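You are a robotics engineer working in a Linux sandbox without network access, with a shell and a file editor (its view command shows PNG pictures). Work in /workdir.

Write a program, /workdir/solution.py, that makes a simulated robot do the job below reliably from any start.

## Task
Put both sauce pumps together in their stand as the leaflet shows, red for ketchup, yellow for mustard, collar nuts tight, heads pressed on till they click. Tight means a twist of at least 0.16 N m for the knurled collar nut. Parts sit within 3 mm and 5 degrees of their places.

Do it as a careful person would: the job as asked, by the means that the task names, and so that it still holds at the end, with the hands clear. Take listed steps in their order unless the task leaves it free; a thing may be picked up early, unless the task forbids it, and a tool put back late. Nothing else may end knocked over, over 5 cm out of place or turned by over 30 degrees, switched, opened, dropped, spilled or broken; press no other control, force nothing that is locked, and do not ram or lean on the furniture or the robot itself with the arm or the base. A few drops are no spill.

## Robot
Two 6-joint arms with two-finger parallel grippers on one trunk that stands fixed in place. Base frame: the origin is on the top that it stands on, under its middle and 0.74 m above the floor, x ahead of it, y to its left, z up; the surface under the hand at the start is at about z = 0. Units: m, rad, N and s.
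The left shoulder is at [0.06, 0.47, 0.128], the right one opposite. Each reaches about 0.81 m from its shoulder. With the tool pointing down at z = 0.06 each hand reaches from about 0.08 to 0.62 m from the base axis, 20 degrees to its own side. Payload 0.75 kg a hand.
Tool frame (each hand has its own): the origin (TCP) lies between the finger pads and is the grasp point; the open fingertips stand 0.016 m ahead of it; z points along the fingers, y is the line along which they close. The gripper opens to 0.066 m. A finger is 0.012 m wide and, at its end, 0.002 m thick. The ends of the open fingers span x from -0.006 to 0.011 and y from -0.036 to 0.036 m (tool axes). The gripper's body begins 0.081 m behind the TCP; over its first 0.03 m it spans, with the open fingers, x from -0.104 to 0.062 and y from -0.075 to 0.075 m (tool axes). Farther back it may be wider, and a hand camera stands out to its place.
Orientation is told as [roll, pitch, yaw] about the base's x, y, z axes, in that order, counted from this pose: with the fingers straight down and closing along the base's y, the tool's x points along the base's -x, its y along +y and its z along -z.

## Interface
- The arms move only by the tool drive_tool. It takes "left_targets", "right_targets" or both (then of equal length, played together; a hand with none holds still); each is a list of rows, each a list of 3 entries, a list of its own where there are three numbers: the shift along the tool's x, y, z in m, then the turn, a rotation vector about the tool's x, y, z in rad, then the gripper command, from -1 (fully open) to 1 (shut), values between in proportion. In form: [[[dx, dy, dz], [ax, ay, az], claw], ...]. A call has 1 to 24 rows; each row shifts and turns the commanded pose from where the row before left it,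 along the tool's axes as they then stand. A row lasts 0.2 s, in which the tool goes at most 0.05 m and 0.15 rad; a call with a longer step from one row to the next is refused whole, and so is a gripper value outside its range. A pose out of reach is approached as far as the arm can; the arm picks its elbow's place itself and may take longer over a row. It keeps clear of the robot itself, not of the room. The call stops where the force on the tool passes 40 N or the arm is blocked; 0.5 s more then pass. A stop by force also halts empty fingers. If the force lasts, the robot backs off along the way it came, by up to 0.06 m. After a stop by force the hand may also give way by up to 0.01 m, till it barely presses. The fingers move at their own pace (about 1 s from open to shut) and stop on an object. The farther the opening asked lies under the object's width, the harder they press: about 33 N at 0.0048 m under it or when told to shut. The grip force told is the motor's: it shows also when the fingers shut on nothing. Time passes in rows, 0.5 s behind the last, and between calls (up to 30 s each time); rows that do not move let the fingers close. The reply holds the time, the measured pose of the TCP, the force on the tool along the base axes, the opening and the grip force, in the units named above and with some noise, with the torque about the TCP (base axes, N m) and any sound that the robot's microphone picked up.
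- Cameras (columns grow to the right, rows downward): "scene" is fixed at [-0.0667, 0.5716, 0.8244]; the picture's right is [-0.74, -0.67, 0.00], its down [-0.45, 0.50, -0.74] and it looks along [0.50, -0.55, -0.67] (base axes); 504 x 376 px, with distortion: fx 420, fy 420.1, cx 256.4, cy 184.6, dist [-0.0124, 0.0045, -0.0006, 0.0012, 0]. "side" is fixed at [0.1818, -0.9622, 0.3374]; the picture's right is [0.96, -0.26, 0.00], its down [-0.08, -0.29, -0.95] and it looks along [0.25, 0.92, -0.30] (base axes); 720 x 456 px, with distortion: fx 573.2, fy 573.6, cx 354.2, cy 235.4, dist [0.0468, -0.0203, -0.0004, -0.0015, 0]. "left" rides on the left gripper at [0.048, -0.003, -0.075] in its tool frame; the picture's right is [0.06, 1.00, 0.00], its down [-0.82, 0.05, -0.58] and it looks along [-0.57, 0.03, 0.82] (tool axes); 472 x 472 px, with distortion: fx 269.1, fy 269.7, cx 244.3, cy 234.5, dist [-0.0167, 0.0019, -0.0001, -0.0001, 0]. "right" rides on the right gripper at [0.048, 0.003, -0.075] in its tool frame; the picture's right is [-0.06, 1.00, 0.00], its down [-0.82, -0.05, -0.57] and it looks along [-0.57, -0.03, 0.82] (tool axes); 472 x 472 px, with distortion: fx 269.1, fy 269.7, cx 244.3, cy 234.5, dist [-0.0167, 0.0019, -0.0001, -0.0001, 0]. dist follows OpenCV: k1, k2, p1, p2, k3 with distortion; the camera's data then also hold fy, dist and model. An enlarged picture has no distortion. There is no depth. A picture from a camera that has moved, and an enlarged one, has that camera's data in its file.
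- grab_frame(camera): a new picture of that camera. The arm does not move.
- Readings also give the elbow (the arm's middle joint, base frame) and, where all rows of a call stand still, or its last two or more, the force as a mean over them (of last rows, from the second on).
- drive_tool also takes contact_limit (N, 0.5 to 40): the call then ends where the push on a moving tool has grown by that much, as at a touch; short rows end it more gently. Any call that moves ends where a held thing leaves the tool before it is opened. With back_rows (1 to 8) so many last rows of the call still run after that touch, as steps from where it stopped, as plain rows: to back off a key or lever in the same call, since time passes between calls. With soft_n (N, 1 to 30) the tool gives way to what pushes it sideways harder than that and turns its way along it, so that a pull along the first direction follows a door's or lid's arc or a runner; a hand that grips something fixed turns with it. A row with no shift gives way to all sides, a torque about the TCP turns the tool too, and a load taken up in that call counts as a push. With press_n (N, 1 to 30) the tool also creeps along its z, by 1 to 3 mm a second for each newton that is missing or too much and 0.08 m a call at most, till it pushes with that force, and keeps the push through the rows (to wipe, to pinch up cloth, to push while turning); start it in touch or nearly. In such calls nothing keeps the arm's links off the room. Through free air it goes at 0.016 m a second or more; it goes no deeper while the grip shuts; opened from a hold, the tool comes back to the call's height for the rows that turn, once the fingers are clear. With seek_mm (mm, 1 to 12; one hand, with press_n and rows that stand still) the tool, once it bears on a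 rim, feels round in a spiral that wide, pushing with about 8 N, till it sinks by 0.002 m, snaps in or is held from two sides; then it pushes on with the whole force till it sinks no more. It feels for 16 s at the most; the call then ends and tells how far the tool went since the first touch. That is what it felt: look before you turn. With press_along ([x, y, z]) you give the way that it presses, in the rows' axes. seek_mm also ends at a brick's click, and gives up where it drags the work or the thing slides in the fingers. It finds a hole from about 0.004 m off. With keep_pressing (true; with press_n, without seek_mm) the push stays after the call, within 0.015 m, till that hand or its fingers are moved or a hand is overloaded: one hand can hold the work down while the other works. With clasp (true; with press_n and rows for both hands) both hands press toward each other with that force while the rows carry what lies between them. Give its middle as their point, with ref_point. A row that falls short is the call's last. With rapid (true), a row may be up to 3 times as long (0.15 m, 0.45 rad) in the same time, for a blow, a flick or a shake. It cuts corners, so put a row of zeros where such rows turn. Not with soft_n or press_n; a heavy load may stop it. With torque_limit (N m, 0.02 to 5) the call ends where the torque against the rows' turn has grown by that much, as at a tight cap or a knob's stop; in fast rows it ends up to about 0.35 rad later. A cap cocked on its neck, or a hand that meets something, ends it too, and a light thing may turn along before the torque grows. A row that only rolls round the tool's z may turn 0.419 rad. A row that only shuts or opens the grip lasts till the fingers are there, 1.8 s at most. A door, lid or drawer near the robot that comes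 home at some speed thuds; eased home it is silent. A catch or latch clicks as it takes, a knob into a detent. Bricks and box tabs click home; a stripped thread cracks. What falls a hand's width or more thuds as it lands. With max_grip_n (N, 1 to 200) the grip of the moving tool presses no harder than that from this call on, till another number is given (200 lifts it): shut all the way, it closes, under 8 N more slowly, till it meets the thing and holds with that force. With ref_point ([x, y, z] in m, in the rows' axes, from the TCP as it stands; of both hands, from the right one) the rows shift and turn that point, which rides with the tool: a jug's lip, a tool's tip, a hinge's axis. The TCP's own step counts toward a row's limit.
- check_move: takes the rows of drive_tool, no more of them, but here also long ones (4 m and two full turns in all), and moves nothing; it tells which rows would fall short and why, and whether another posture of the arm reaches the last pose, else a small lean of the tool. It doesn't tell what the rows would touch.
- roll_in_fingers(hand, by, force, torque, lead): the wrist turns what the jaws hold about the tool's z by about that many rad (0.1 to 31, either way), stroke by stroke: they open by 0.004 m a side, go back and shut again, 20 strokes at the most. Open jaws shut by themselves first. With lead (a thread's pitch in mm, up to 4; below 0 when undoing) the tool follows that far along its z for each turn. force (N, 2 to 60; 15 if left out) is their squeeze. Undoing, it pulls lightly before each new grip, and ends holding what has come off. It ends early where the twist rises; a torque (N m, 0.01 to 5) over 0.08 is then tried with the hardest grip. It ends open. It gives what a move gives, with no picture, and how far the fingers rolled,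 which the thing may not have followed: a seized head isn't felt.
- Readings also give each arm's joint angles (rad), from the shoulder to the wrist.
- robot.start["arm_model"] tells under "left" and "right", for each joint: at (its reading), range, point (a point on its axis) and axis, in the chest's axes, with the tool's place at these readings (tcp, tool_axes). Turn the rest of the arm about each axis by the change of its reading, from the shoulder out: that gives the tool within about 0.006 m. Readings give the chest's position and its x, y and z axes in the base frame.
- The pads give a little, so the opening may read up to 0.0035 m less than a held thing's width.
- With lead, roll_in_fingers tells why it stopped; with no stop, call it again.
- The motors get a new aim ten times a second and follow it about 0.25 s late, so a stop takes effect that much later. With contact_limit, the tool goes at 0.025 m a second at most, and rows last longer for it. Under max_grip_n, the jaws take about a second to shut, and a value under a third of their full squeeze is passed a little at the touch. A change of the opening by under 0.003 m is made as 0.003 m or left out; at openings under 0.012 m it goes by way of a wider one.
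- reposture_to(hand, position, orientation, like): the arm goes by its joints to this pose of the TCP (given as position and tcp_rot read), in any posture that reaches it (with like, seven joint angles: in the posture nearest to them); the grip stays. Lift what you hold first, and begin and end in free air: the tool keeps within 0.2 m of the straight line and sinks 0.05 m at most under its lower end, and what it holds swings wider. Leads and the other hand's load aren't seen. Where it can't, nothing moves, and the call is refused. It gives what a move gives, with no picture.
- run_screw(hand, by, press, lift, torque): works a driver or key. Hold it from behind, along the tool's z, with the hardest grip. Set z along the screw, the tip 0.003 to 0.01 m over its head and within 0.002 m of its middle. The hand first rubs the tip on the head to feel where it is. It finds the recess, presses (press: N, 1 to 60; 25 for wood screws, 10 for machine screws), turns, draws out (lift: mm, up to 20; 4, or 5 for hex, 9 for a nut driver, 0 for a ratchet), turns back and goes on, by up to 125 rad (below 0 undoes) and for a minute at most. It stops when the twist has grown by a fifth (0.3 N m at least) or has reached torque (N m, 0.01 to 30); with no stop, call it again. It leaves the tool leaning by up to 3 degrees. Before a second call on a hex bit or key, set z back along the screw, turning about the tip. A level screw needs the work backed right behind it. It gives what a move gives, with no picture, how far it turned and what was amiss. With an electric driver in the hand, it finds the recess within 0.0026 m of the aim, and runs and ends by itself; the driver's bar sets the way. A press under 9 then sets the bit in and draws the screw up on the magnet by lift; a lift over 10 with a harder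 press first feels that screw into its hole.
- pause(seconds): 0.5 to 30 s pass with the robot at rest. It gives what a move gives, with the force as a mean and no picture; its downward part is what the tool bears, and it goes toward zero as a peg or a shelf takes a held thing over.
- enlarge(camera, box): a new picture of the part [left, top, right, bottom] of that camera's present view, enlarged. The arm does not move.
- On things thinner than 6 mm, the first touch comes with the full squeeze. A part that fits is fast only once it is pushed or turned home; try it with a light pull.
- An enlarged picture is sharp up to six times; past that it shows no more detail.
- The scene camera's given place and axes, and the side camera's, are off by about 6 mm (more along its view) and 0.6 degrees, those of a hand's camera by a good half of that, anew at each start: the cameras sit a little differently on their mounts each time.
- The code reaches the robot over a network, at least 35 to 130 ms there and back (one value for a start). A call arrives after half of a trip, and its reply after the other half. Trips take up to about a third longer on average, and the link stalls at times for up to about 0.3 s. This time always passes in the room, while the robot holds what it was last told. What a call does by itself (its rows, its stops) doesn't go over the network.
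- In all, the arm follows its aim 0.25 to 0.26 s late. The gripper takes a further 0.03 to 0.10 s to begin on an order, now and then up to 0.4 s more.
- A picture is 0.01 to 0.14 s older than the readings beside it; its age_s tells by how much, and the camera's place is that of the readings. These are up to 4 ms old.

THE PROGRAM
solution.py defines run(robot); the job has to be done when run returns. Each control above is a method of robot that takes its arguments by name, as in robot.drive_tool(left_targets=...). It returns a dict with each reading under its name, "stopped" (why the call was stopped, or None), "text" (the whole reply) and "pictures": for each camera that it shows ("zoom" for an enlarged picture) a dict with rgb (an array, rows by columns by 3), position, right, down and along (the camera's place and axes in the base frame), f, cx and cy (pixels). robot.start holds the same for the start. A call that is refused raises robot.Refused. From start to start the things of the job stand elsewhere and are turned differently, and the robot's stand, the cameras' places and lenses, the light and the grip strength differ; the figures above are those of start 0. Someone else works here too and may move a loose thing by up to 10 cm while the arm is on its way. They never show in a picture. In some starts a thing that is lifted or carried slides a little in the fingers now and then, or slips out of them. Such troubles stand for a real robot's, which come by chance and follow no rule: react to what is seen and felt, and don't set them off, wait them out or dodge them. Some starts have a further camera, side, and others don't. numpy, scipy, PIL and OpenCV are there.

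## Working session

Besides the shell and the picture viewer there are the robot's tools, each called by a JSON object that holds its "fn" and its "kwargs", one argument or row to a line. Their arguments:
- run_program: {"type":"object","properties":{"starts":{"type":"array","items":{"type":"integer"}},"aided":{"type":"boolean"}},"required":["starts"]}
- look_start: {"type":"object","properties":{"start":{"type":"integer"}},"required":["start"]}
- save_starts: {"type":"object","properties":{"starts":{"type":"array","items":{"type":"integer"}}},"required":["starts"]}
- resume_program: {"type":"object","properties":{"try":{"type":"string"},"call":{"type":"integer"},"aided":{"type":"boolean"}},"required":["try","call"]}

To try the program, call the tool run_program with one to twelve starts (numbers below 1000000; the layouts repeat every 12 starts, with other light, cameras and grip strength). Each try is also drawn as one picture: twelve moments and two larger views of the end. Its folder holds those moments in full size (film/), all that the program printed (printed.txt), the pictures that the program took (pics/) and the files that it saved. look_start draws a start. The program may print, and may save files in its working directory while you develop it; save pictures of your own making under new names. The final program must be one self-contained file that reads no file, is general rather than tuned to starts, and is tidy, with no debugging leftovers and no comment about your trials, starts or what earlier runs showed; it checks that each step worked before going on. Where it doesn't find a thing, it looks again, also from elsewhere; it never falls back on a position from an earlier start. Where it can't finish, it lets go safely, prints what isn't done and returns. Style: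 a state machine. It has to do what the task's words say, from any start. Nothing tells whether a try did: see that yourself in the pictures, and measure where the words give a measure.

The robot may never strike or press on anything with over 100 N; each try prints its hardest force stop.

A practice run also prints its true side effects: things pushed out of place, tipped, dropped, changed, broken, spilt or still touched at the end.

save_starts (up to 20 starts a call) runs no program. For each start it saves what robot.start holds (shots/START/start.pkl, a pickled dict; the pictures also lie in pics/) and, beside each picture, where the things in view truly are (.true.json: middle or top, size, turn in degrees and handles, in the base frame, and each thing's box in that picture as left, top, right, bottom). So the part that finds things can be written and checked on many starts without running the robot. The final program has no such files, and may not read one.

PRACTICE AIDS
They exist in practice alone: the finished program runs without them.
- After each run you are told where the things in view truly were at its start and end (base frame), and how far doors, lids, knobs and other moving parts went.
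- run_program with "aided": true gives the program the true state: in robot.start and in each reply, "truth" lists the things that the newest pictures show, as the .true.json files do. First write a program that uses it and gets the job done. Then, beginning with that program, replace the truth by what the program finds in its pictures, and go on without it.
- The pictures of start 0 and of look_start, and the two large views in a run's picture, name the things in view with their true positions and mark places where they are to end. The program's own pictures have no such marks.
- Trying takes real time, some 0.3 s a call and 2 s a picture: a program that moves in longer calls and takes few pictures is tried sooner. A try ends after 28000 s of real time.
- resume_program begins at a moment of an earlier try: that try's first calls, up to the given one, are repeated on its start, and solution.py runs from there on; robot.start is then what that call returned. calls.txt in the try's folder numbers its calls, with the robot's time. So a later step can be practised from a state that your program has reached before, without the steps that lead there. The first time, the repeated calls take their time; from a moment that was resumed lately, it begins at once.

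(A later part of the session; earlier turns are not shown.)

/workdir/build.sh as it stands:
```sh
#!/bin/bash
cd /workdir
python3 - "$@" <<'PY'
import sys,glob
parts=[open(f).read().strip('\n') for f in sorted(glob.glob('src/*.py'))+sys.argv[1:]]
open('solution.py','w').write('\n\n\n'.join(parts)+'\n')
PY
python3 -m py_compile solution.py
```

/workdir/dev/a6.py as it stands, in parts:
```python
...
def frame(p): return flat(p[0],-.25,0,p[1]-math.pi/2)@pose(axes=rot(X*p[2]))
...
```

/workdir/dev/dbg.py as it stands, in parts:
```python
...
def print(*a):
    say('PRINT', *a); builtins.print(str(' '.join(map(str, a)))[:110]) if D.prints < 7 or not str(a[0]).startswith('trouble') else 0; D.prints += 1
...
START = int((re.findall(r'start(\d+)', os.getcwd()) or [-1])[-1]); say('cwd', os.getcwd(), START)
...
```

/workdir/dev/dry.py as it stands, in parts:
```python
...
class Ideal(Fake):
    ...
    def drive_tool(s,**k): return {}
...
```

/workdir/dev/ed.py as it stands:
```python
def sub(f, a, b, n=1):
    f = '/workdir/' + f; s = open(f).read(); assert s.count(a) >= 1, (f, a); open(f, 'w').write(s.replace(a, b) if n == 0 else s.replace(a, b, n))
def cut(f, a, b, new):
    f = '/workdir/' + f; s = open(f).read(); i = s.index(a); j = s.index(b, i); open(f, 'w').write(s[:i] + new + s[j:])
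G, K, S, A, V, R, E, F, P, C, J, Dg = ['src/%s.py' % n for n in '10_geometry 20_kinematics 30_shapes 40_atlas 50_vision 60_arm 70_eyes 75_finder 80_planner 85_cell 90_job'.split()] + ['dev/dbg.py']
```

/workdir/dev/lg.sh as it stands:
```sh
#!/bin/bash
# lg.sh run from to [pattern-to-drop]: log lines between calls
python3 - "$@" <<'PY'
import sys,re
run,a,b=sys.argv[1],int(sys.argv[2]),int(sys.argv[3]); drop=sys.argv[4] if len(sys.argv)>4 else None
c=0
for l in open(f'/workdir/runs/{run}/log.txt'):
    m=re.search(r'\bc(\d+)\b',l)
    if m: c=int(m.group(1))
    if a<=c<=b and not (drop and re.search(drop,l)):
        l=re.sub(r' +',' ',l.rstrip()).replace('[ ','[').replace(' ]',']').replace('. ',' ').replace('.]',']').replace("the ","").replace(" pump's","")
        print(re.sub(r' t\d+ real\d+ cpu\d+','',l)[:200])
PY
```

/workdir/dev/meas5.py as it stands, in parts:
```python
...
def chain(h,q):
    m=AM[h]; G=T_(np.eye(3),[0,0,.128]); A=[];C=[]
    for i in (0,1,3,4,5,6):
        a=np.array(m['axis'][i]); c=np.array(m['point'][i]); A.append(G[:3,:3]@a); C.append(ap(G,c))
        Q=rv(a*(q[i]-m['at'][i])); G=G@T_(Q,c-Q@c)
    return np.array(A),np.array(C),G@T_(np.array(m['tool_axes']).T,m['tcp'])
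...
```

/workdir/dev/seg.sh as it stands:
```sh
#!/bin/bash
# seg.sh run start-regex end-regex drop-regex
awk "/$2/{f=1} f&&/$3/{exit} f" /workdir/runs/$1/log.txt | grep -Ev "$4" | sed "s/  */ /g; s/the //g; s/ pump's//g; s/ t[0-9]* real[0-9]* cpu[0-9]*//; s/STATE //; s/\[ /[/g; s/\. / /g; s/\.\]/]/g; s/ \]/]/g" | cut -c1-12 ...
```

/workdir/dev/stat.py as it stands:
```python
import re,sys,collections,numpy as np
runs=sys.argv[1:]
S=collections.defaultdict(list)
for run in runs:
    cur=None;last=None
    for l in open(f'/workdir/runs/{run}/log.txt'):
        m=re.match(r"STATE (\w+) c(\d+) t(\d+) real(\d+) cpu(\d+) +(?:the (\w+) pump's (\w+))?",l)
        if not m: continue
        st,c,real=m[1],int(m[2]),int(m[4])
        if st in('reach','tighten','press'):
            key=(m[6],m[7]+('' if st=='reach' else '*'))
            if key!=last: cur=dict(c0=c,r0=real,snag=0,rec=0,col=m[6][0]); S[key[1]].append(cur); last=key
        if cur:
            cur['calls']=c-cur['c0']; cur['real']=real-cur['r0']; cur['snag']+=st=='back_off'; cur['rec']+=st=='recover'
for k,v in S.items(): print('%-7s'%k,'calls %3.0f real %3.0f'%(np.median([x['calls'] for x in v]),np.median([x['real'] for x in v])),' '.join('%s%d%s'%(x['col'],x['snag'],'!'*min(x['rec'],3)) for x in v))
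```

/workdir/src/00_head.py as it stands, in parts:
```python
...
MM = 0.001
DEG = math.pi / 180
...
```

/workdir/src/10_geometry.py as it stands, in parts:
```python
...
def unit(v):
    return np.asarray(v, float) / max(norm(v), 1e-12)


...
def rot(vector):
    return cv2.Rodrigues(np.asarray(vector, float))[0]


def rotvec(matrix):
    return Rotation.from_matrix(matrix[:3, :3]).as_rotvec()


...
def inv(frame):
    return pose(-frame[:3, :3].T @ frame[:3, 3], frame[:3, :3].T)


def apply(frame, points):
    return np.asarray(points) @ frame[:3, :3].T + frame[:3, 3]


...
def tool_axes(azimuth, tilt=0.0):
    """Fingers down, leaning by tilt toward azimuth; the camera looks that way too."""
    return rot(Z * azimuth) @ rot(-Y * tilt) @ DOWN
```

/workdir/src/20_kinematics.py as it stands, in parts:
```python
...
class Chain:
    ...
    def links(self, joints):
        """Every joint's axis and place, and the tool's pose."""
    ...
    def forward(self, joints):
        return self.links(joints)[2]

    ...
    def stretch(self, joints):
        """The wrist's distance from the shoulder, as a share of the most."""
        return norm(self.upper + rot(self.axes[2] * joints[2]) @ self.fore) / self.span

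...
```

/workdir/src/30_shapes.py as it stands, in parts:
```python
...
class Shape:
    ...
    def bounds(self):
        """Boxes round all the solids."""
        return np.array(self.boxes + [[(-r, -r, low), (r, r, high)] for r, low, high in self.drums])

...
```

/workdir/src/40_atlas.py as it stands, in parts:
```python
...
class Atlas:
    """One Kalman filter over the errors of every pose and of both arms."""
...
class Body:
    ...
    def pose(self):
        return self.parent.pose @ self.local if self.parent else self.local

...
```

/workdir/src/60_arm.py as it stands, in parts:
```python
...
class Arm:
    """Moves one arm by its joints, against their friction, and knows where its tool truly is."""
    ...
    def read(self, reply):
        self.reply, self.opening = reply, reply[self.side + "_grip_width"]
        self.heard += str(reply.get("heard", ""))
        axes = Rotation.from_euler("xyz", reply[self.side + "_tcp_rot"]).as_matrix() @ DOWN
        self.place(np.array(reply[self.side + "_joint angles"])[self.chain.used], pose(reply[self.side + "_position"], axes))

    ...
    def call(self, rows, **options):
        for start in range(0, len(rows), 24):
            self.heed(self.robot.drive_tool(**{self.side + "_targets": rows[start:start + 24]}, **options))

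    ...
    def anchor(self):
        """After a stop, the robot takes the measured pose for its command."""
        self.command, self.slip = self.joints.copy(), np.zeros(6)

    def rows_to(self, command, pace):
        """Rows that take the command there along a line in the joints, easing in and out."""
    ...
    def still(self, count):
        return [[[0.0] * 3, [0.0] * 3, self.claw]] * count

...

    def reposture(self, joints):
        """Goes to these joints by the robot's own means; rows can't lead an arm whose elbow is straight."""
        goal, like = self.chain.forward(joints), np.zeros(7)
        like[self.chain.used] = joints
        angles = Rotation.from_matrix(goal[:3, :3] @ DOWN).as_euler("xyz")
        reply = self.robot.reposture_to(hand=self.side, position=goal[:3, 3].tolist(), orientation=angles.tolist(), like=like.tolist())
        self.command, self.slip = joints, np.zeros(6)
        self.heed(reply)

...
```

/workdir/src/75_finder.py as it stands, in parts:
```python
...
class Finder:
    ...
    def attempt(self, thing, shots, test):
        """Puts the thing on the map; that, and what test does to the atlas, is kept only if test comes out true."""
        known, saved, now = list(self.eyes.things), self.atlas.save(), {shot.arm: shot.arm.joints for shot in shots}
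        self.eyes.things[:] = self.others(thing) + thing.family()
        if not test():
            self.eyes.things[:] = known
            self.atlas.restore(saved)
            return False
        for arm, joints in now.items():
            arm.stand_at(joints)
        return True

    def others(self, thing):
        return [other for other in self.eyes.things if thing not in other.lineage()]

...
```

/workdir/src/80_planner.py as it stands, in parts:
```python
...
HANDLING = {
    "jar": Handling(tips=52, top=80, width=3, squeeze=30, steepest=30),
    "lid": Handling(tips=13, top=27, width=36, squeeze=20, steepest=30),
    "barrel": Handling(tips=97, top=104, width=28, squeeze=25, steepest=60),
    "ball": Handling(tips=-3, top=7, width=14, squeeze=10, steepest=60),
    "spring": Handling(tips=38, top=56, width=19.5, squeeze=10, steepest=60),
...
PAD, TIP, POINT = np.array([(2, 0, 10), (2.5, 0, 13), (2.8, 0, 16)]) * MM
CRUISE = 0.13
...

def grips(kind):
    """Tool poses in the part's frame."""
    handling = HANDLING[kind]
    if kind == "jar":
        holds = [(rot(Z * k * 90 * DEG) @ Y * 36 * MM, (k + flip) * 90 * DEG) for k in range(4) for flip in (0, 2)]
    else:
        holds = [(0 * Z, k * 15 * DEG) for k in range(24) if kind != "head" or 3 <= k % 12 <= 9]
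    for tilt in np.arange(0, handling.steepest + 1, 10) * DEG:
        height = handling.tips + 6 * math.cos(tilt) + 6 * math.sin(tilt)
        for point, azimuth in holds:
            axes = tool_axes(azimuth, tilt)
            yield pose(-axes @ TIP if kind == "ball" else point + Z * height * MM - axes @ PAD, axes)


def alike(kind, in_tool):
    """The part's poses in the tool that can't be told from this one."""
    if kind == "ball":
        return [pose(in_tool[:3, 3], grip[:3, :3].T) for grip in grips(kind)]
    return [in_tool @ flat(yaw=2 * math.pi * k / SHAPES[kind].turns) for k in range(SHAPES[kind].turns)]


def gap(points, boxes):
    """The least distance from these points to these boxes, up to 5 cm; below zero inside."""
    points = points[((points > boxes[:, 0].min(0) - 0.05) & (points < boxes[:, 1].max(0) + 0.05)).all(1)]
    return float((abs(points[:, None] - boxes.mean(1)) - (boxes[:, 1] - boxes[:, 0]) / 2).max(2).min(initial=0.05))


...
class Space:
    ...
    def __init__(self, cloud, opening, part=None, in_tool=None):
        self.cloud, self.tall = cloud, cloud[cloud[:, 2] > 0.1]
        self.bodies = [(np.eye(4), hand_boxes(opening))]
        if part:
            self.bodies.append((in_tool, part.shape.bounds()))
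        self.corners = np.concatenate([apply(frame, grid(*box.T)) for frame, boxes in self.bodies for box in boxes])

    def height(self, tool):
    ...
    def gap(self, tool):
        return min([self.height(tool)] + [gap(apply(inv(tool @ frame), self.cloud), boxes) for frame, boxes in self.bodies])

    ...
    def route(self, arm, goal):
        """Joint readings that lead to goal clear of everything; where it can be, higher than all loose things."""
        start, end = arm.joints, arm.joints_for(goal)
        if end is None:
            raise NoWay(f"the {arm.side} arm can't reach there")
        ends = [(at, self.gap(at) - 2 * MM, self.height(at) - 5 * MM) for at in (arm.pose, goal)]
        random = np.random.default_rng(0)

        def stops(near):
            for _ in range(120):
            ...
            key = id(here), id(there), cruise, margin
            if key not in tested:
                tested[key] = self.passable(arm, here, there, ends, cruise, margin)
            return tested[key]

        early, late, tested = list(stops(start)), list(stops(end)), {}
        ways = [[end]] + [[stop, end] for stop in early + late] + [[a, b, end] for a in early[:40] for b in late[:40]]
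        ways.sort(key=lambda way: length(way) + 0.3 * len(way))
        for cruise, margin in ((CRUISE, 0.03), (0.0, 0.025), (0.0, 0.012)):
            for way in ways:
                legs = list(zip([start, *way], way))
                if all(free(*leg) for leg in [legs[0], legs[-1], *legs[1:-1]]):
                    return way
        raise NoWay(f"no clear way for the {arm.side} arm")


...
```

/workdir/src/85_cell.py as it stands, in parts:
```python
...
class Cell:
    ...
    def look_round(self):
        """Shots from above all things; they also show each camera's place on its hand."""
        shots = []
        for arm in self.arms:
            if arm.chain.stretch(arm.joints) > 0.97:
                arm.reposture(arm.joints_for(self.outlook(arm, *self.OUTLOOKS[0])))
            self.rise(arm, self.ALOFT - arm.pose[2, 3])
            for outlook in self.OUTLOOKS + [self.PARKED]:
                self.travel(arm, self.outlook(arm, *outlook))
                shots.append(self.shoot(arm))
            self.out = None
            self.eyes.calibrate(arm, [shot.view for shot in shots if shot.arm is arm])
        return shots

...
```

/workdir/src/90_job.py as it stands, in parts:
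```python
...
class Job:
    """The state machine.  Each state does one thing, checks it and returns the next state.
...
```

View /workdir/runs/027_start21/film.png

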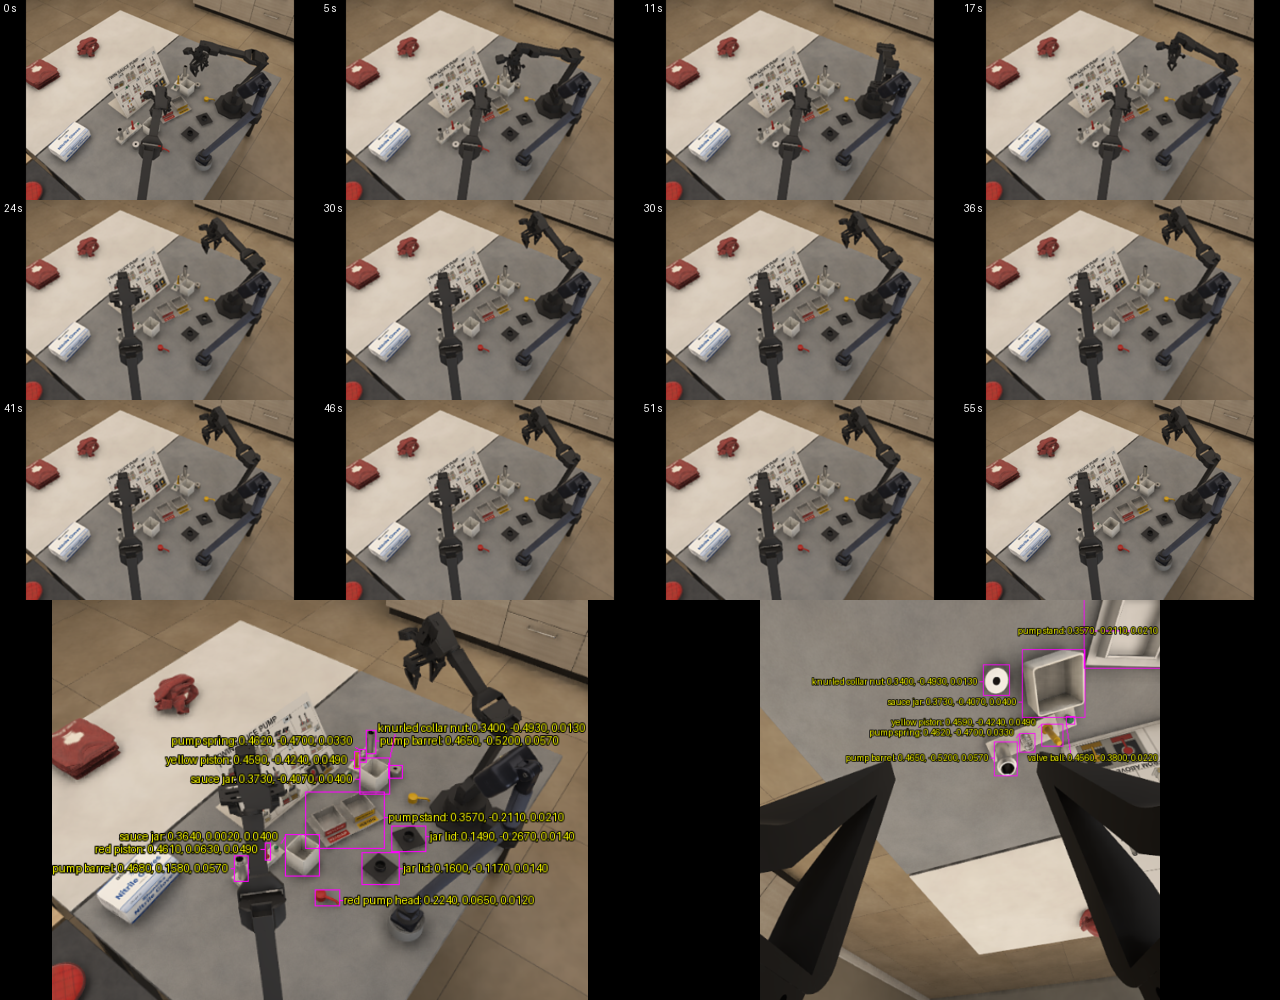

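```bash
cd /workdir && cat > dev/x5.py <<'EOF'
def run(robot):
    np.set_printoptions(precision=3, suppress=True, linewidth=200)
    arm = Arm(robot, Atlas(), 'left'); f = open('log.txt', 'w')
    def go(out, up=0., n=2, still=1, **k):
        pts = arm.chain.links(arm.joints)[1]; d = unit(pts[4] - pts[1]); u = unit(Z - d * d[2])
        s = arm.pose[:3, :3].T @ (d * out + u * up) / n
        r = robot.drive_tool(left_targets=[[s.tolist(), [0, 0, 0], -1]] * n + arm.still(still), **k); arm.read(r)
        print('out %.3f up %.3f' % (out, up), r['t'], arm.joints, arm.pose[:3, 3], str(r['stopped'])[:50], file=f, flush=True)
    go(0); go(0, still=10)
    for out, up in [(.005, 0), (.015, 0), (.015, 0), (.03, 0), (.03, 0), (.015, .03), (.015, -.03), (.06, 0), (.06, 0), (.015, 0), (.015, 0), (.03, 0)]:
        go(out, up); go(-out - .03); go(.03)
EOF
./build.sh dev/x5.py
```

```text
(no output)
```

{"fn": "run_program", "kwargs": {
  "starts": [21],
  "aided": true
}}

```text
start 21: the program ran to its end; ended at 43 s after 38 calls; force stops 0; side effects: none; picture: runs/028_start21/film.png
truly, at the start (base frame, m): pump stand middle [0.357, -0.211, 0.021], turned -112.0 degrees; sauce jar middle [0.364, 0.002, 0.04], turned -91.0 degrees; jar lid middle [0.16, -0.117, 0.014], turned -98.0 degrees; pump barrel middle [0.468, 0.158, 0.057], turned -95.0 degrees; valve ball middle [0.457, 0.019, 0.022], turned -95.0 degrees; pump spring middle [0.464, 0.109, 0.033], turned -95.0 degrees; red piston middle [0.461, 0.063, 0.049], turned -95.0 degrees; sauce jar middle [0.373, -0.407, 0.04], turned -94.0 degrees; jar lid middle [0.149, -0.267, 0.014], turned -120.0 degrees; pump barrel middle [0.465, -0.52, 0.057], turned -86.0 degrees; valve ball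 middle [0.456, -0.38, 0.022], turned -86.0 degrees; pump spring middle [0.462, -0.47, 0.033], turned -86.0 degrees; yellow piston middle [0.459, -0.424, 0.049], turned -86.0 degrees; knurled collar nut middle [0.37, 0.142, 0.013], turned -53.0 degrees; red pump head middle [0.224, 0.065, 0.012], turned -80.0 degrees; knurled collar nut middle [0.34, -0.493, 0.013], turned -76.0 degrees
truly, at the end (base frame, m): pump stand middle [0.357, -0.211, 0.021], turned -112.0 degrees; sauce jar middle [0.364, 0.002, 0.04], turned -91.0 degrees; jar lid middle [0.16, -0.117, 0.014], turned -98.0 degrees; pump barrel middle [0.468, 0.158, 0.057], turned -95.0 degrees; valve ball middle [0.457, 0.019, 0.022], turned -95.0 degrees; pump spring middle [0.464, 0.109, 0.033], turned -95.0 degrees; red piston middle [0.461, 0.063, 0.049], turned -95.0 degrees; sauce jar middle [0.373, -0.407, 0.04], turned -94.0 degrees; jar lid middle [0.149, -0.267, 0.014], turned -120.0 degrees; pump barrel middle [0.465, -0.52, 0.057], turned -86.0 degrees; valve ball middle [0.456, -0.38, 0.022], turned -86.0 degrees; pump spring middle [0.462, -0.47, 0.033], turned -86.0 degrees; yellow piston middle [0.459, -0.424, 0.049], turned -86.0 degrees; knurled collar nut middle [0.37, 0.142, 0.013], turned -53.0 degrees; red pump head middle [0.224, 0.065, 0.012], turned -80.0 degrees; knurled collar nut middle [0.34, -0.493, 0.013], turned -76.0 degrees
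```

```bash
cd /workdir && cat runs/028_start21/log.txt
```

```text
out 0.000 up 0.000 1.2 [1.127 0.941 0.169 0.001 2.081 1.121] [ 0.29  -0.015  0.191] None
out 0.000 up 0.000 4.1 [1.127 0.941 0.169 0.001 2.081 1.121] [ 0.29  -0.015  0.191] None
out 0.005 up 0.000 5.3 [1.127 0.941 0.169 0.001 2.081 1.121] [ 0.29  -0.015  0.191] None
out -0.035 up 0.000 6.5 [1.127 0.969 0.11  0.001 2.127 1.122] [ 0.289 -0.011  0.191] None
out 0.030 up 0.000 7.7 [1.127 0.969 0.08  0.001 2.168 1.123] [ 0.286 -0.005  0.199] None
out 0.015 up 0.000 8.6 [1.127 0.948 0.164 0.001 2.09  1.122] [ 0.29  -0.014  0.188] None
out -0.045 up 0.000 9.9 [1.128 0.989 0.028 0.001 2.169 1.122] [ 0.287 -0.009  0.201] None
out 0.030 up 0.000 11.0 [1.127 1.    0.025 0.002 2.213 1.123] [ 0.284 -0.001  0.197] None
out 0.015 up 0.000 12.2 [1.127 0.979 0.093 0.001 2.129 1.123] [ 0.289 -0.012  0.19 ] None
out -0.045 up 0.000 12.9 [1.127 0.971 0.06  0.002 2.15  1.122] [ 0.288 -0.01   0.203] None
out 0.030 up 0.000 13.7 [1.126 0.961 0.127 0.003 2.112 1.122] [ 0.289 -0.013  0.191] None
out 0.030 up 0.000 14.4 [1.127 0.96  0.131 0.001 2.111 1.123] [ 0.289 -0.013  0.19 ] None
out -0.060 up 0.000 15.8 [1.127 0.992 0.021 0.002 2.176 1.124] [ 0.287 -0.008  0.202] None
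out 0.030 up 0.000 16.9 [1.127 0.992 0.021 0.002 2.176 1.124] [ 0.287 -0.008  0.202] None
out 0.030 up 0.000 18.1 [1.127 0.974 0.101 0.001 2.126 1.122] [ 0.289 -0.012  0.191] None
out -0.060 up 0.000 19.6 [1.127 0.992 0.026 0.003 2.19  1.123] [ 0.286 -0.005  0.201] None
out 0.030 up 0.000 20.7 [1.127 0.992 0.026 0.003 2.19  1.123] [ 0.286 -0.005  0.201] None
out 0.015 up 0.030 21.9 [1.127 0.976 0.032 0.002 2.212 1.123] [0.283 0.    0.208] None
out -0.045 up 0.000 23.1 [1.127 0.976 0.032 0.002 2.212 1.123] [0.283 0.    0.208] None
out 0.030 up 0.000 24.2 [1.127 0.976 0.032 0.002 2.212 1.123] [0.283 0.    0.208] None
out 0.015 up -0.030 25.4 [1.127 0.995 0.011 0.002 2.222 1.124] [ 0.283 -0.     0.203] None
out -0.045 up 0.000 26.5 [1.127 0.995 0.011 0.002 2.222 1.124] [ 0.283 -0.     0.203] None
out 0.030 up 0.000 27.6 [1.127 0.995 0.011 0.002 2.222 1.124] [ 0.283 -0.     0.203] None
out 0.060 up 0.000 28.8 [1.127 0.949 0.14  0.002 2.112 1.122] [ 0.289 -0.011  0.194] None
out -0.090 up 0.000 30.2 [1.128 0.992 0.015 0.001 2.199 1.124] [ 0.285 -0.004  0.203] None
out 0.030 up 0.000 31.4 [1.128 0.992 0.015 0.001 2.199 1.124] [ 0.285 -0.004  0.203] None
out 0.060 up 0.000 32.6 [1.128 0.987 0.041 0.    2.167 1.124] [ 0.287 -0.008  0.199] None
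out -0.090 up 0.000 33.4 [1.128 0.987 0.041 0.    2.167 1.124] [ 0.287 -0.008  0.199] None
out 0.030 up 0.000 34.1 [1.127 0.946 0.138 0.002 2.116 1.123] [ 0.288 -0.01   0.196] None
out 0.015 up 0.000 34.9 [1.127 0.946 0.138 0.002 2.116 1.123] [ 0.288 -0.01   0.196] None
out -0.045 up 0.000 36.2 [1.127 0.98  0.025 0.001 2.191 1.123] [ 0.285 -0.004  0.207] None
out 0.030 up 0.000 37.3 [1.127 0.98  0.025 0.001 2.191 1.123] [ 0.285 -0.004  0.207] None
out 0.015 up 0.000 38.5 [1.127 0.96  0.108 0.002 2.133 1.124] [ 0.288 -0.01   0.196] None
out -0.045 up 0.000 39.2 [1.127 0.957 0.063 0.001 2.158 1.122] [ 0.287 -0.007  0.209] None
out 0.030 up 0.000 40.1 [1.128 0.941 0.149 0.    2.113 1.124] [ 0.288 -0.01   0.196] None
out 0.030 up 0.000 40.8 [1.128 0.941 0.15  0.    2.112 1.124] [ 0.288 -0.01   0.196] None
out -0.060 up 0.000 42.2 [1.127 0.977 0.035 0.002 2.197 1.123] [ 0.284 -0.002  0.207] None
out 0.030 up 0.000 43.4 [1.127 0.977 0.035 0.002 2.197 1.123] [ 0.284 -0.002  0.207] None
```

```bash
cd /workdir && cat > dev/x5.py <<'EOF'
def run(robot):
    np.set_printoptions(precision=3, suppress=True, linewidth=200)
    arm = Arm(robot, Atlas(), 'left'); f = open('log.txt', 'w')
    def go(q, pace=.02, **k):
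        r = robot.drive_tool(left_targets=(arm.rows_to(np.array(q), pace) + arm.still(2))[:24], **k); arm.read(r)
        if r['stopped']: arm.anchor()
        print(np.array(q), r['t'], arm.joints, arm.pose[:3, 3], str(r['stopped'])[:50], file=f, flush=True)
    q = arm.joints.copy(); go(q); go(q)
    for w in (2.2, 2.26, 2.32, 2.4):
        go([q[0], q[1], q[2], q[3], w, q[5]])
    for d in (.1, .25, .5):
        go([q[0], q[1] - d / 2, q[2] + d, q[3], 2.35, q[5]])
    go([q[0], q[1] - .4, q[2] + .7, q[3], 2.0, q[5]])
    if arm.joints[2] > .5: return
    print('rapid', file=f)
    go(q)
    q2 = q + [0, -.3, .3, 0, 0, 0]
    hop = inv(arm.chain.forward(arm.command)) @ arm.chain.forward(q2); arm.command = q2
    r = robot.drive_tool(left_targets=[[hop[:3, 3].tolist(), rotvec(hop).tolist(), -1]], rapid=True); arm.read(r); print(arm.joints, file=f)
    go(q2 + [0, -.2, .4, 0, -.2, 0])
EOF
./build.sh dev/x5.py
```

```text
(no output)
```

{"fn": "run_program", "kwargs": {
  "starts": [21],
  "aided": true
}}

```text
start 21: the program ran to its end; ended at 13 s after 10 calls; force stops 0; side effects: none; picture: runs/029_start21/film.png
truly, at the start (base frame, m): pump stand middle [0.357, -0.211, 0.021], turned -112.0 degrees; sauce jar middle [0.364, 0.002, 0.04], turned -91.0 degrees; jar lid middle [0.16, -0.117, 0.014], turned -98.0 degrees; pump barrel middle [0.468, 0.158, 0.057], turned -95.0 degrees; valve ball middle [0.457, 0.019, 0.022], turned -95.0 degrees; pump spring middle [0.464, 0.109, 0.033], turned -95.0 degrees; red piston middle [0.461, 0.063, 0.049], turned -95.0 degrees; sauce jar middle [0.373, -0.407, 0.04], turned -94.0 degrees; jar lid middle [0.149, -0.267, 0.014], turned -120.0 degrees; pump barrel middle [0.465, -0.52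, 0.057], turned -86.0 degrees; valve ball middle [0.456, -0.38, 0.022], turned -86.0 degrees; pump spring middle [0.462, -0.47, 0.033], turned -86.0 degrees; yellow piston middle [0.459, -0.424, 0.049], turned -86.0 degrees; knurled collar nut middle [0.37, 0.142, 0.013], turned -53.0 degrees; red pump head middle [0.224, 0.065, 0.012], turned -80.0 degrees; knurled collar nut middle [0.34, -0.493, 0.013], turned -76.0 degrees
truly, at the end (base frame, m): pump stand middle [0.357, -0.211, 0.021], turned -112.0 degrees; sauce jar middle [0.364, 0.002, 0.04], turned -91.0 degrees; jar lid middle [0.16, -0.117, 0.014], turned -98.0 degrees; pump barrel middle [0.468, 0.158, 0.057], turned -95.0 degrees; valve ball middle [0.457, 0.019, 0.022], turned -95.0 degrees; pump spring middle [0.464, 0.109, 0.033], turned -95.0 degrees; red piston middle [0.461, 0.063, 0.049], turned -95.0 degrees; sauce jar middle [0.373, -0.407, 0.04], turned -94.0 degrees; jar lid middle [0.149, -0.267, 0.014], turned -120.0 degrees; pump barrel middle [0.465, -0.52, 0.057], turned -86.0 degrees; valve ball middle [0.456, -0.38, 0.022], turned -86.0 degrees; pump spring middle [0.462, -0.47, 0.033], turned -86.0 degrees; yellow piston middle [0.459, -0.424, 0.049], turned -86.0 degrees; knurled collar nut middle [0.37, 0.142, 0.013], turned -53.0 degrees; red pump head middle [0.224, 0.065, 0.012], turned -80.0 degrees; knurled collar nut middle [0.34, -0.493, 0.013], turned -76.0 degrees
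```

```bash
cd /workdir && cat runs/029_start21/log.txt
```

```text
[1.127 0.922 0.183 0.001 2.081 1.122] 1.2 [1.127 0.941 0.169 0.001 2.081 1.121] [ 0.29  -0.015  0.191] None
[1.127 0.922 0.183 0.001 2.081 1.122] 2.3 [1.127 0.941 0.169 0.001 2.081 1.121] [ 0.29  -0.015  0.191] None
[1.127 0.922 0.183 0.001 2.2   1.122] 3.9 [1.127 0.885 0.251 0.002 2.149 1.124] [0.28  0.006 0.201] None
[1.127 0.922 0.183 0.001 2.26  1.122] 5.3 [1.127 0.859 0.325 0.002 2.137 1.123] [0.278 0.011 0.196] None
[1.127 0.922 0.183 0.001 2.32  1.122] 6.3 [1.128 0.843 0.379 0.002 2.132 1.122] [0.276 0.015 0.191] None
[1.127 0.922 0.183 0.001 2.4   1.122] 7.5 [1.127 0.807 0.439 0.002 2.151 1.124] [0.271 0.026 0.195] None
[1.127 0.872 0.283 0.001 2.35  1.122] 8.6 [1.127 0.801 0.458 0.001 2.155 1.123] [0.27  0.028 0.194] None
[1.127 0.797 0.433 0.001 2.35  1.122] 9.9 [1.128 0.741 0.575 0.002 2.167 1.125] [0.261 0.045 0.197] None
[1.127 0.672 0.683 0.001 2.35  1.122] 10.9 [1.128 0.721 0.611 0.002 2.169 1.124] [0.259 0.051 0.198] None
[1.127 0.522 0.883 0.001 2.    1.122] 13.5 [1.128 0.542 0.885 0.002 1.799 1.121] [0.268 0.031 0.198] None
```

```bash
cd /workdir && cat > /tmp/e.py <<'EOF'
exec(open('/workdir/dev/ed.py').read())
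cut(R, "    def reposture(self, joints):", "        goal, like = self.chain.forward", '''    def unbend(self, joints):
        """Goes to these joints from a stretched posture.

        A straight elbow could fold either way; tipping the hand beyond the wrist's range starts it the right way."""
        if self.chain.stretch(self.joints) > 0.997:
            tipped = np.r_[self.joints[:4], self.chain.limits[4, 1] + 0.13, self.joints[5]]
            self.call(self.rows_to(tipped, 0.01) + self.still(3))
''')
sub(C, "arm.reposture(", "arm.unbend(")
cut(P, "def grips(kind):", "def alike(", '''def grips(kind):
    """Tool poses in the part's frame.  A jar is held by a wall; steeply leaning fingers fit in only near rim and corner."""
    handling = HANDLING[kind]
    if kind == "jar":
        holds = [(rot(Z * k * 90 * DEG) @ Y * 36 * MM, (k + flip) * 90 * DEG) for k in range(4) for flip in (0, 2)]
    else:
        holds = [(0 * Z, k * 15 * DEG) for k in range(24) if kind != "head" or 3 <= k % 12 <= 9]
    for tilt in np.arange(0, handling.steepest + 1, 10) * DEG:
        spot = Z * (handling.tips + 6 * math.cos(tilt) + 6 * math.sin(tilt))
        if kind == "jar" and tilt > 38 * DEG:
            spot = spot + (tilt / DEG - 38, 0, 10)
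        for point, azimuth in holds:
            axes = tool_axes(azimuth, tilt)
            yield pose(-axes @ TIP if kind == "ball" else point + rot(Z * azimuth) @ spot * MM - axes @ PAD, axes)


''')
sub(P, "width=3, squeeze=30, steepest=30", "width=3, squeeze=30, steepest=60")
sub(P, """        if part:
            self.bodies.append((in_tool, part.shape.bounds()))
""", """        if part:
            self.bodies.append((in_tool, part.shape.bounds()))
        self.standards = [(0.0, 0.025), (0.0, 0.012)] if part else [(CRUISE, 0.03), (0.0, 0.025), (0.0, 0.012)]
""")
sub(P, "for cruise, margin in ((CRUISE, 0.03), (0.0, 0.025), (0.0, 0.012)):", "for cruise, margin in self.standards:")
sub(P, "clear of everything; where it can be, higher than all loose things.", "clear of everything; an empty hand keeps over all loose things if it can.")
sub(F, "        if not test():\n", "        if not test() or self.overlaps(thing):\n")
sub(F, "    def others(self, thing):", '''    def overlaps(self, thing):
        """Whether a loose thing would lie inside a large one, whose edges it must then have matched."""
        large = [other for other in self.others(thing) if other.kind in ("stand", "jar", thing.kind)]
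        return thing.parent is None and any(gap(apply(inv(a.pose) @ b.pose, b.shape.cloud), a.shape.bounds()) < -5 * MM
                                            for other in large for a, b in ((thing, other), (other, thing)))

    def others(self, thing):''')
EOF
python3 /tmp/e.py; grep -n "STATE" runs/027_start24/log.txt | tail -32 | head -12 | cut -c1-100; ls runs/027_start24/ck runs/027_start25/ck runs/027_start26/ck; grep -h "END" runs/027*/log.txt; dev/seg.sh 027_start28 'DROP the yellow' 'STATE finish' 'fit c|drive|LANDED' | head -70
```

```text
215:STATE lower c92 t157 real240 cpu58 the red pump's jar 
225:STATE line_up c97 t160 real245 cpu58 the red pump's jar h3 inhand [ 1.7 -0.1  0.6  0.   1.  -0.2
247:STATE lower c110 t168 real258 cpu59 the red pump's jar 
259:STATE line_up c117 t173 real266 cpu60 the red pump's jar h-6 inhand [ 1.1 -0.1 -0.1  0.   0.2 -0
260:STATE lower c117 t173 real266 cpu60 the red pump's jar 
273:STATE let_go c125 t180 real276 cpu61 the red pump's jar h-32 inhand [ 1.1  0.1 -0.4 -0.2  0.5 -0
275:STATE verify c127 t184 real279 cpu61 the red pump's jar 
285:STATE choose c130 t184 real282 cpu61  
286:STATE reach c130 t184 real282 cpu61 the yellow pump's jar right tilt 0 az 13 -> the stand
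305:STATE grasp c140 t196 real295 cpu63 the yellow pump's jar 
309:STATE carry c143 t200 real300 cpu63 the yellow pump's jar h-32 inhand [ 0.8  0.1  0.4  0.  -0.2 
315:STATE recover c147 t206 real306 cpu64 the yellow pump's jar 
runs/027_start24/ck:
0036.pkl
0057.pkl
0061.pkl
0065.pkl
0130.pkl
0147.pkl
0151.pkl
0171.pkl
0174.pkl
0177.pkl
0180.pkl
0183.pkl
0186.pkl
0188.pkl
0190.pkl
0192.pkl

runs/027_start25/ck:
0057.pkl
0067.pkl
0071.pkl
0077.pkl
0096.pkl
0100.pkl
0121.pkl
0124.pkl
0127.pkl
0130.pkl
0132.pkl
0134.pkl
0136.pkl
0138.pkl

runs/027_start26/ck:
0059.pkl
0080.pkl
0084.pkl
0088.pkl
0098.pkl
0102.pkl
0106.pkl
0113.pkl
0117.pkl
0121.pkl
0128.pkl
0132.pkl
0136.pkl
0148.pkl
0152.pkl
0156.pkl
0167.pkl
0170.pkl
0181.pkl
0184.pkl
0196.pkl
0199.pkl
0206.pkl
0210.pkl
0214.pkl
END c40 t55 real48
END c194 t296 real399
END c140 t293 real369
END c226 t346 real430
END c330 t499 real636
END c374 t384 real586
DROP yellow lid [258.1 -354.6 133.3]
 NOTE c222 ['heard: thud']
PRINT trouble: dropped on purpose
recover c224 yellow lid 
search c228 yellow lid 
 recheck yellow lid 2 True [278.9 -362.8 0] yaw -71 lean 0 cpu 0.1
choose c232 
reach c232 yellow lid right tilt 0 az 49 -> yellow jar
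 LOOK c235 ri stand:0.89 rack:0.82 lid:0.90
 LOOK c236 ri lid:0.90
 LOOK c238 ri lid:0.86
 LOOK c240 ri lid:0.87
 LOOK c242 ri lid:0.90
grasp c242 yellow lid 
 LOOK c245 ri lid:0.90
carry c245 yellow lid h12 inhand [-0.8 0.2 -0.4 -0.6 -0.4 -0.2] lean 1.2 miss [-44.8 -110 -62] tilt 1
 LOOK c247 ri stand:0.84
 LOOK c250 ri+si+sc stand:0.86 jar:0.69 lid:0.87
 LOOK c254 ri+si+sc stand:0.84 jar:0.64 lid:0.88
line_up c254 yellow lid h12 inhand [-0.8 0.2 -0.4 -0.5 -0.6 -0.2] lean 0.2 miss [-0.3 0.3 1.9] tilt 1
lower c254 yellow lid 
 LOOK c260 ri+si+sc stand:0.87 jar:0.78 lid:0.86
line_up c260 yellow lid h3 inhand [-0.8 0.2 -0.5 -0.5 -0.6 -0.2] lean 0.4 miss [-0.6 0.2 -1] tilt 1
lower c260 yellow lid 
 LOOK c266 ri+si+sc stand:0.86 jar:0.79 lid:0.84
back_off c266 yellow lid h3 inhand [-0.6 0 -0.7 -0.1 -0.5 0.2] lean 0.3 miss [1.7 1.7 -3.3] tilt 1
 LOOK c270 ri+si+sc stand:0.88 jar:0.79 lid:0.86
line_up c270 yellow lid h3 inhand [-0.7 0 -0.7 -0.2 -0.5 0.2] lean 0.3 miss [2.5 2.4 1.6] tilt 1
 LOOK c276 ri+si+sc stand:0.88 jar:0.78 lid:0.87
lower c276 yellow lid 
 LOOK c283 ri+si+sc stand:0.87 jar:0.86 lid:0.88
back_off c283 yellow lid h3 inhand [-0.9 0.1 -0.7 -0.5 -1.2 0.4] lean 0.9 miss [-0.3 1.5 -3.9] tilt 1
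 LOOK c287 ri+si+sc stand:0.87 jar:0.81 lid:0.86
line_up c287 yellow lid h3 inhand [-1 0.1 -0.8 -0.5 -1.4 0.4] lean 0.9 miss [-0.4 1.4 0.1] tilt 1
lower c287 yellow lid 
 LOOK c294 ri+si+sc stand:0.86 jar:0.87 lid:0.89
back_off c294 yellow lid h3 inhand [-1.6 -0.1 -1 0.4 -3.6 1] lean 2.5 miss [1.6 1 -4.3] tilt 1
 LOOK c298 ri+si+sc stand:0.86 jar:0.78 lid:0.87
line_up c298 yellow lid h3 inhand [-1.6 -0.1 -0.9 0.5 -3.6 1.1] lean 2.5 miss [1.7 1.3 1.8] tilt 1
 LOOK c303 ri+si+sc stand:0.89 jar:0.78 lid:0.86
lower c303 yellow lid 
 LOOK c309 ri+si+sc stand:0.87 jar:0.84 lid:0.85
back_off c309 yellow lid h3 inhand [-2 -0.3 -1 1 -5 1.5] lean 1.2 miss [0.9 0.6 -3.6] tilt 4
 LOOK c313 ri+si+sc stand:0.89 jar:0.81 lid:0.87
line_up c313 yellow lid h3 inhand [-2 -0.3 -1 0.9 -5 1.5] lean 1.0 miss [0.3 0.3 0.1] tilt 4
 LOOK c318 ri+si+sc stand:0.90 jar:0.79 lid:0.88
lower c318 yellow lid 
 LOOK c325 ri+si+sc stand:0.87 jar:0.86 lid:0.87
back_off c325 yellow lid h3 inhand [-2.8 -0.5 -1.2 1.5 -8 2.3] lean 3.2 miss [1.3 0.8 -4.5] tilt 5
PRINT trouble: yellow lid catches on its way in
recover c325 yellow lid 
carry c327 yellow lid h3 inhand [-2.8 -0.5 -1.2 1.5 -8 2.3] lean 3.0 miss [0.2 0.4 24.7] tilt 5
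 LOOK c329 ri stand:0.92
 LOOK c332 ri+si+sc stand:0.87 jar:0.63 lid:0.85
 LOOK c336 ri+si+sc stand:0.87 jar:0.64 lid:0.85
line_up c336 yellow lid h12 inhand [-2.9 -0.5 -1.2 1.5 -8.1 2.3] lean 0.3 miss [0.5 0.1 1.8] tilt 8
lower c336 yellow lid 
 LOOK c342 ri+si+sc stand:0.87 jar:0.78 lid:0.86
line_up c342 yellow lid h3 inhand [-2.8 -0.5 -1.3 1.5 -8.1 2.3] lean 0.9 miss [0.5 0.3 0.4] tilt 9
lower c342 yellow lid 
 LOOK c349 ri+si+sc stand:0.89 jar:0.86 lid:0.84
back_off c349 yellow lid h3 inhand [-3 -0.6 -1.2 1.6 -8.6 2.5] lean 0.8 miss [1.1 1.1 -3.4] tilt 8
 LOOK c353 ri+si+sc stand:0.87 jar:0.80 lid:0.88
line_up c353 yellow lid h3 inhand [-3 -0.5 -1.2 1.5 -8.7 2.5] lean 0.5 miss [1.2 1.1 0.2] tilt 8
 LOOK c359 ri+si+sc stand:0.89 jar:0.81 lid:0.86
lower c359 yellow lid 
 LOOK c368 ri+si+sc stand:0.87 jar:0.77 lid:0.89
let_go c368 yellow lid h-6 inhand [-3 -0.5 -1.2 1.5 -8.6 2.5] lean 0.4 miss [0.3 -0.6 -0.4] tilt 9
verify c370 yellow lid 
 LOOK c373 ri+si+sc stand:0.85 jar:0.85 lid:0.88
```

```bash
cd /workdir && dev/lg.sh 027_start28 254 310 'LOOK|stand|STATE line' | grep -vE "fit c[0-9]+ (si|sc)" | cut -c1-110; python3 dev/stat.py 027_start2{4,7,8}; python3 dev/stat.py 025_start{12,18,19,20,22}
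```

```text
STATE lower c254 yellow lid
 c255 r drive1 [0.3 -0.3 -5.4] miss [0.2 0.4 0.4] F [0.4 -0.6 3.9] w 34.8
 c256 r drive1 [-0.3 -0.7 -5.9] miss [0.5 1 0.5] F [0.7 0.6 2.7] w 34.8
 c257 r drive1 [0 0 0] miss [-0.7 -0.7 -1.1] F [-1 -0.3 1.1] w 34.8
 fit c258 ri x1.6 ylid n140 q0.89 b3 s0.2 [-0 0 0.1 0.1 -0 0]
STATE lower c260 yellow lid
 c261 r drive1 [0.6 -0.2 -2.5] miss [0.9 0.6 1.5] F [0.3 0.3 3.6] w 34.8
 c262 r drive1 [-0.9 -0.6 -4] miss [1.6 1.1 3.3] F [0.6 0.9 13] w 34.8
 c263 r drive1 [0 0 0] miss [-0 -0.1 0.1] F [-4.3 -3.7 4.7] w 34.8
 fit c264 ri x1.5 yjar n49 q0.85 b3 s1.3 [0.2 -0.3 -0.2 -0.1 -0.6 0.8]
 fit c264 ri x1.5 ylid n140 q0.81 b7 s0.6 [-0.1 -0 0.1 0.1 -0.4 0.1]
STATE back_off c266 yellow lid h3 inhand [-0.6 0 -0.7 -0.1 -0.5 0.2] lean 0.3 miss [1.7 1.7 -3.3] tilt 1
 c267 r drive1 [0.1 -0 5.3] miss [1.2 0.7 -0.2] F [-0.9 0.4 -4.8] w 34.8
 fit c268 ri x1.5 yjar n58 q0.98 b4 s0.5 [-0.1 0.1 0.1 -0.1 0.2 -0.3]
 fit c268 ri x1.5 ylid n141 q0.87 b5 s0.2 [0 0 0.2 0 0 0]
 c271 r drive1 [-1.3 -3 -1.6] miss [0.5 -0.3 0.2] F [6 4.6 -1.3] w 34.8
 c272 r drive1 [-0.5 0.3 -0.3] miss [0.6 -1 0.2] F [5.8 5 -0.8] w 34.8
 c273 r drive1 [-0.6 1 -0.2] miss [0 -0.3 0.2] F [4.8 3.6 -0.5] w 34.8
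 fit c274 ri x1.6 ylid n141 q0.88 b3 s0.4 [0 -0 0.2 -0 0.1 0]
STATE lower c276 yellow lid
 c277 r drive1 [-0.9 0.9 -2.8] miss [-1.4 1 -0.3] F [2.2 2.1 1] w 34.8
 c278 r drive1 [2.2 -1.6 -2.6] miss [-1.4 1.8 1.9] F [-0.7 0.8 5.6] w 34.8
 c279 r drive1 [1.4 -1.8 -4.8] miss [-1.2 1.9 4.3] F [-0.9 0.7 9.4] w 34.8
 c280 r drive1 [0 0 0] miss [0.1 -0 0] F [2.7 1.4 6.8] w 34.8
 fit c281 ri x1.5 ylid n141 q0.89 b7 s0.8 [0.2 0.2 0.2 -0.5 0.3 0.4]
STATE back_off c283 yellow lid h3 inhand [-0.9 0.1 -0.7 -0.5 -1.2 0.4] lean 0.9 miss [-0.3 1.5 -3.9] tilt 1
 c284 r drive1 [0 0 6] miss [-0.7 -0.7 -1.8] F [0.5 0.4 -4.7] w 34.8
 fit c285 ri x1.5 ylid n141 q0.85 b5 s0.2 [0 0.1 0.1 -0.1 0 -0]
STATE lower c287 yellow lid
 c288 r drive1 [0.5 -1 -2.9] miss [0.2 -0.5 1.9] F [-3.3 -2.4 -1.3] w 34.8
 c289 r drive1 [-0.2 0.5 -4.8] miss [0.6 -0 2.7] F [-1 -0.5 4] w 34.8
 c290 r drive1 [-1.1 -0 -5.5] miss [1.5 0.6 4.3] F [0.8 -1 5.7] w 34.8
 c291 r drive1 [0 0 0] miss [0 0.1 -0.1] F [0.1 -0.3 2.8] w 34.8
 fit c292 ri x1.5 ylid n141 q0.84 b7 s1.6 [-0.2 0.6 0.3 -2.2 -1 0.2]
STATE back_off c294 yellow lid h3 inhand [-1.6 -0.1 -1 0.4 -3.6 1] lean 2.5 miss [1.6 1 -4.3] tilt 1
 c295 r drive1 [0 0 6.3] miss [0.5 0.5 0.2] F [0.9 0.2 -5.6] w 34.8
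 fit c296 ri x1.5 ylid n141 q0.86 b5 s0.1 [0 -0 0.1 0 -0.1 0]
 c299 r drive1 [-0.8 -1.7 -1.8] miss [1 0.7 1.4] F [-5.4 -3.7 -2.2] w 34.8
 c300 r drive1 [-1 -0.7 -1.5] miss [0.1 0.3 0.3] F [-3.5 -2.5 -1.3] w 34.8
 fit c301 ri x1.6 ylid n141 q0.89 b3 s0.1 [-0 0 0 0.1 0 0]
STATE lower c303 yellow lid
 c304 r drive1 [0.2 0.5 -2.9] miss [1 -0 0.7] F [1.4 1.2 2.5] w 34.8
 c305 r drive1 [-1.6 0 -3.6] miss [1.6 0.1 2.2] F [2.2 2 6.7] w 34.8
 c306 r drive1 [0 0 0] miss [0 0 0] F [2.7 2.4 5.1] w 34.8
 fit c307 ri x1.5 ylid n141 q0.85 b7 s0.9 [-0.1 0.3 0.2 -1.5 -0.5 0.2]
STATE back_off c309 yellow lid h3 inhand [-2 -0.3 -1 1 -5 1.5] lean 1.2 miss [0.9 0.6 -3.6] tilt 4
 c310 r drive1 [0.1 -0 5.6] miss [-0.8 -0.4 -1.8] F [0.4 0.7 -5.1] w 34.8
jar     calls  60 real  82 r0! y0!!! r0 y0 r0 y0
lid     calls  68 real 122 r0! y0!!! r0! y6!!
jar     calls  64 real 153 r0 y0 r0 y0 r0 y0 r0 y0 r0 y1
lid     calls  65 real 150 r0! y0 r0 y0 r0! y1 r0 y2 r5! y2!
barrel  calls  75 real 180 r0 y0 r0 y0 r0!! y0 r0 y0 r0 y0
ball    calls  42 real  81 r0 y0 r0 y0 r0 y0 r0 y0 r0 y0
spring  calls  65 real 144 r0 y0 r0 y0 r0 y0 r1 y0 r0 y0
piston  calls  58 real 138 r0 y0 r0 y0 r2 y0 r0 y0 r0 y0
nut     calls  80 real 184 r0 y0 r0 y0 r0 y0 r0 y0 r1 y2
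nut*    calls  54 real 401 r0 y0 r0 y0 r0 y0 r0 y0 r0 y0
head    calls  49 real 135 r0 r0 y0 r0 y0 r0 y0 r0 y0
head*   calls  22 real  79 r0!!! r0 y0 r0 y0 r0 y0 r0 y0
```

```bash
cd /workdir && grep -E "STATE (search|choose)" runs/027_start26/log.txt | head -4;  grep -E "STATE (search|choose)" runs/027_start25/log.txt | head -6; cat > dev/x3.py <<'EOF'
RESUME = {24: ('027_start24', 171, 'choose'), 26: ('027_start26', 84, 'search'), 25: ('027_start25', 100, 'search')}[START]
_done = Job.done
Job.done = lambda s: (_done(s), s.finish)[1]
EOF
./build.sh dev/dbg.py dev/x3.py; sed -n 169,173p runs/027_start24/calls.txt
```

```text
STATE choose c59 t136 real217 cpu59  
STATE search c84 t172 real252 cpu62 the red pump's jar 
STATE choose c88 t178 real258 cpu62  
STATE search c102 t192 real275 cpu65 the red pump's jar 
STATE choose c57 t129 real207 cpu54  
STATE search c71 t148 real224 cpu56 the red pump's jar 
STATE choose c77 t164 real238 cpu57  
STATE search c100 t203 real275 cpu60 the red pump's jar 
STATE choose c121 t243 real332 cpu80  
STATE choose c124 t264 real345 cpu81  
169 240.3 s enlarge
170 243.2 s drive_tool
171 243.2 s enlarge
172 259.4 s drive_tool
173 260.6 s drive_tool
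```

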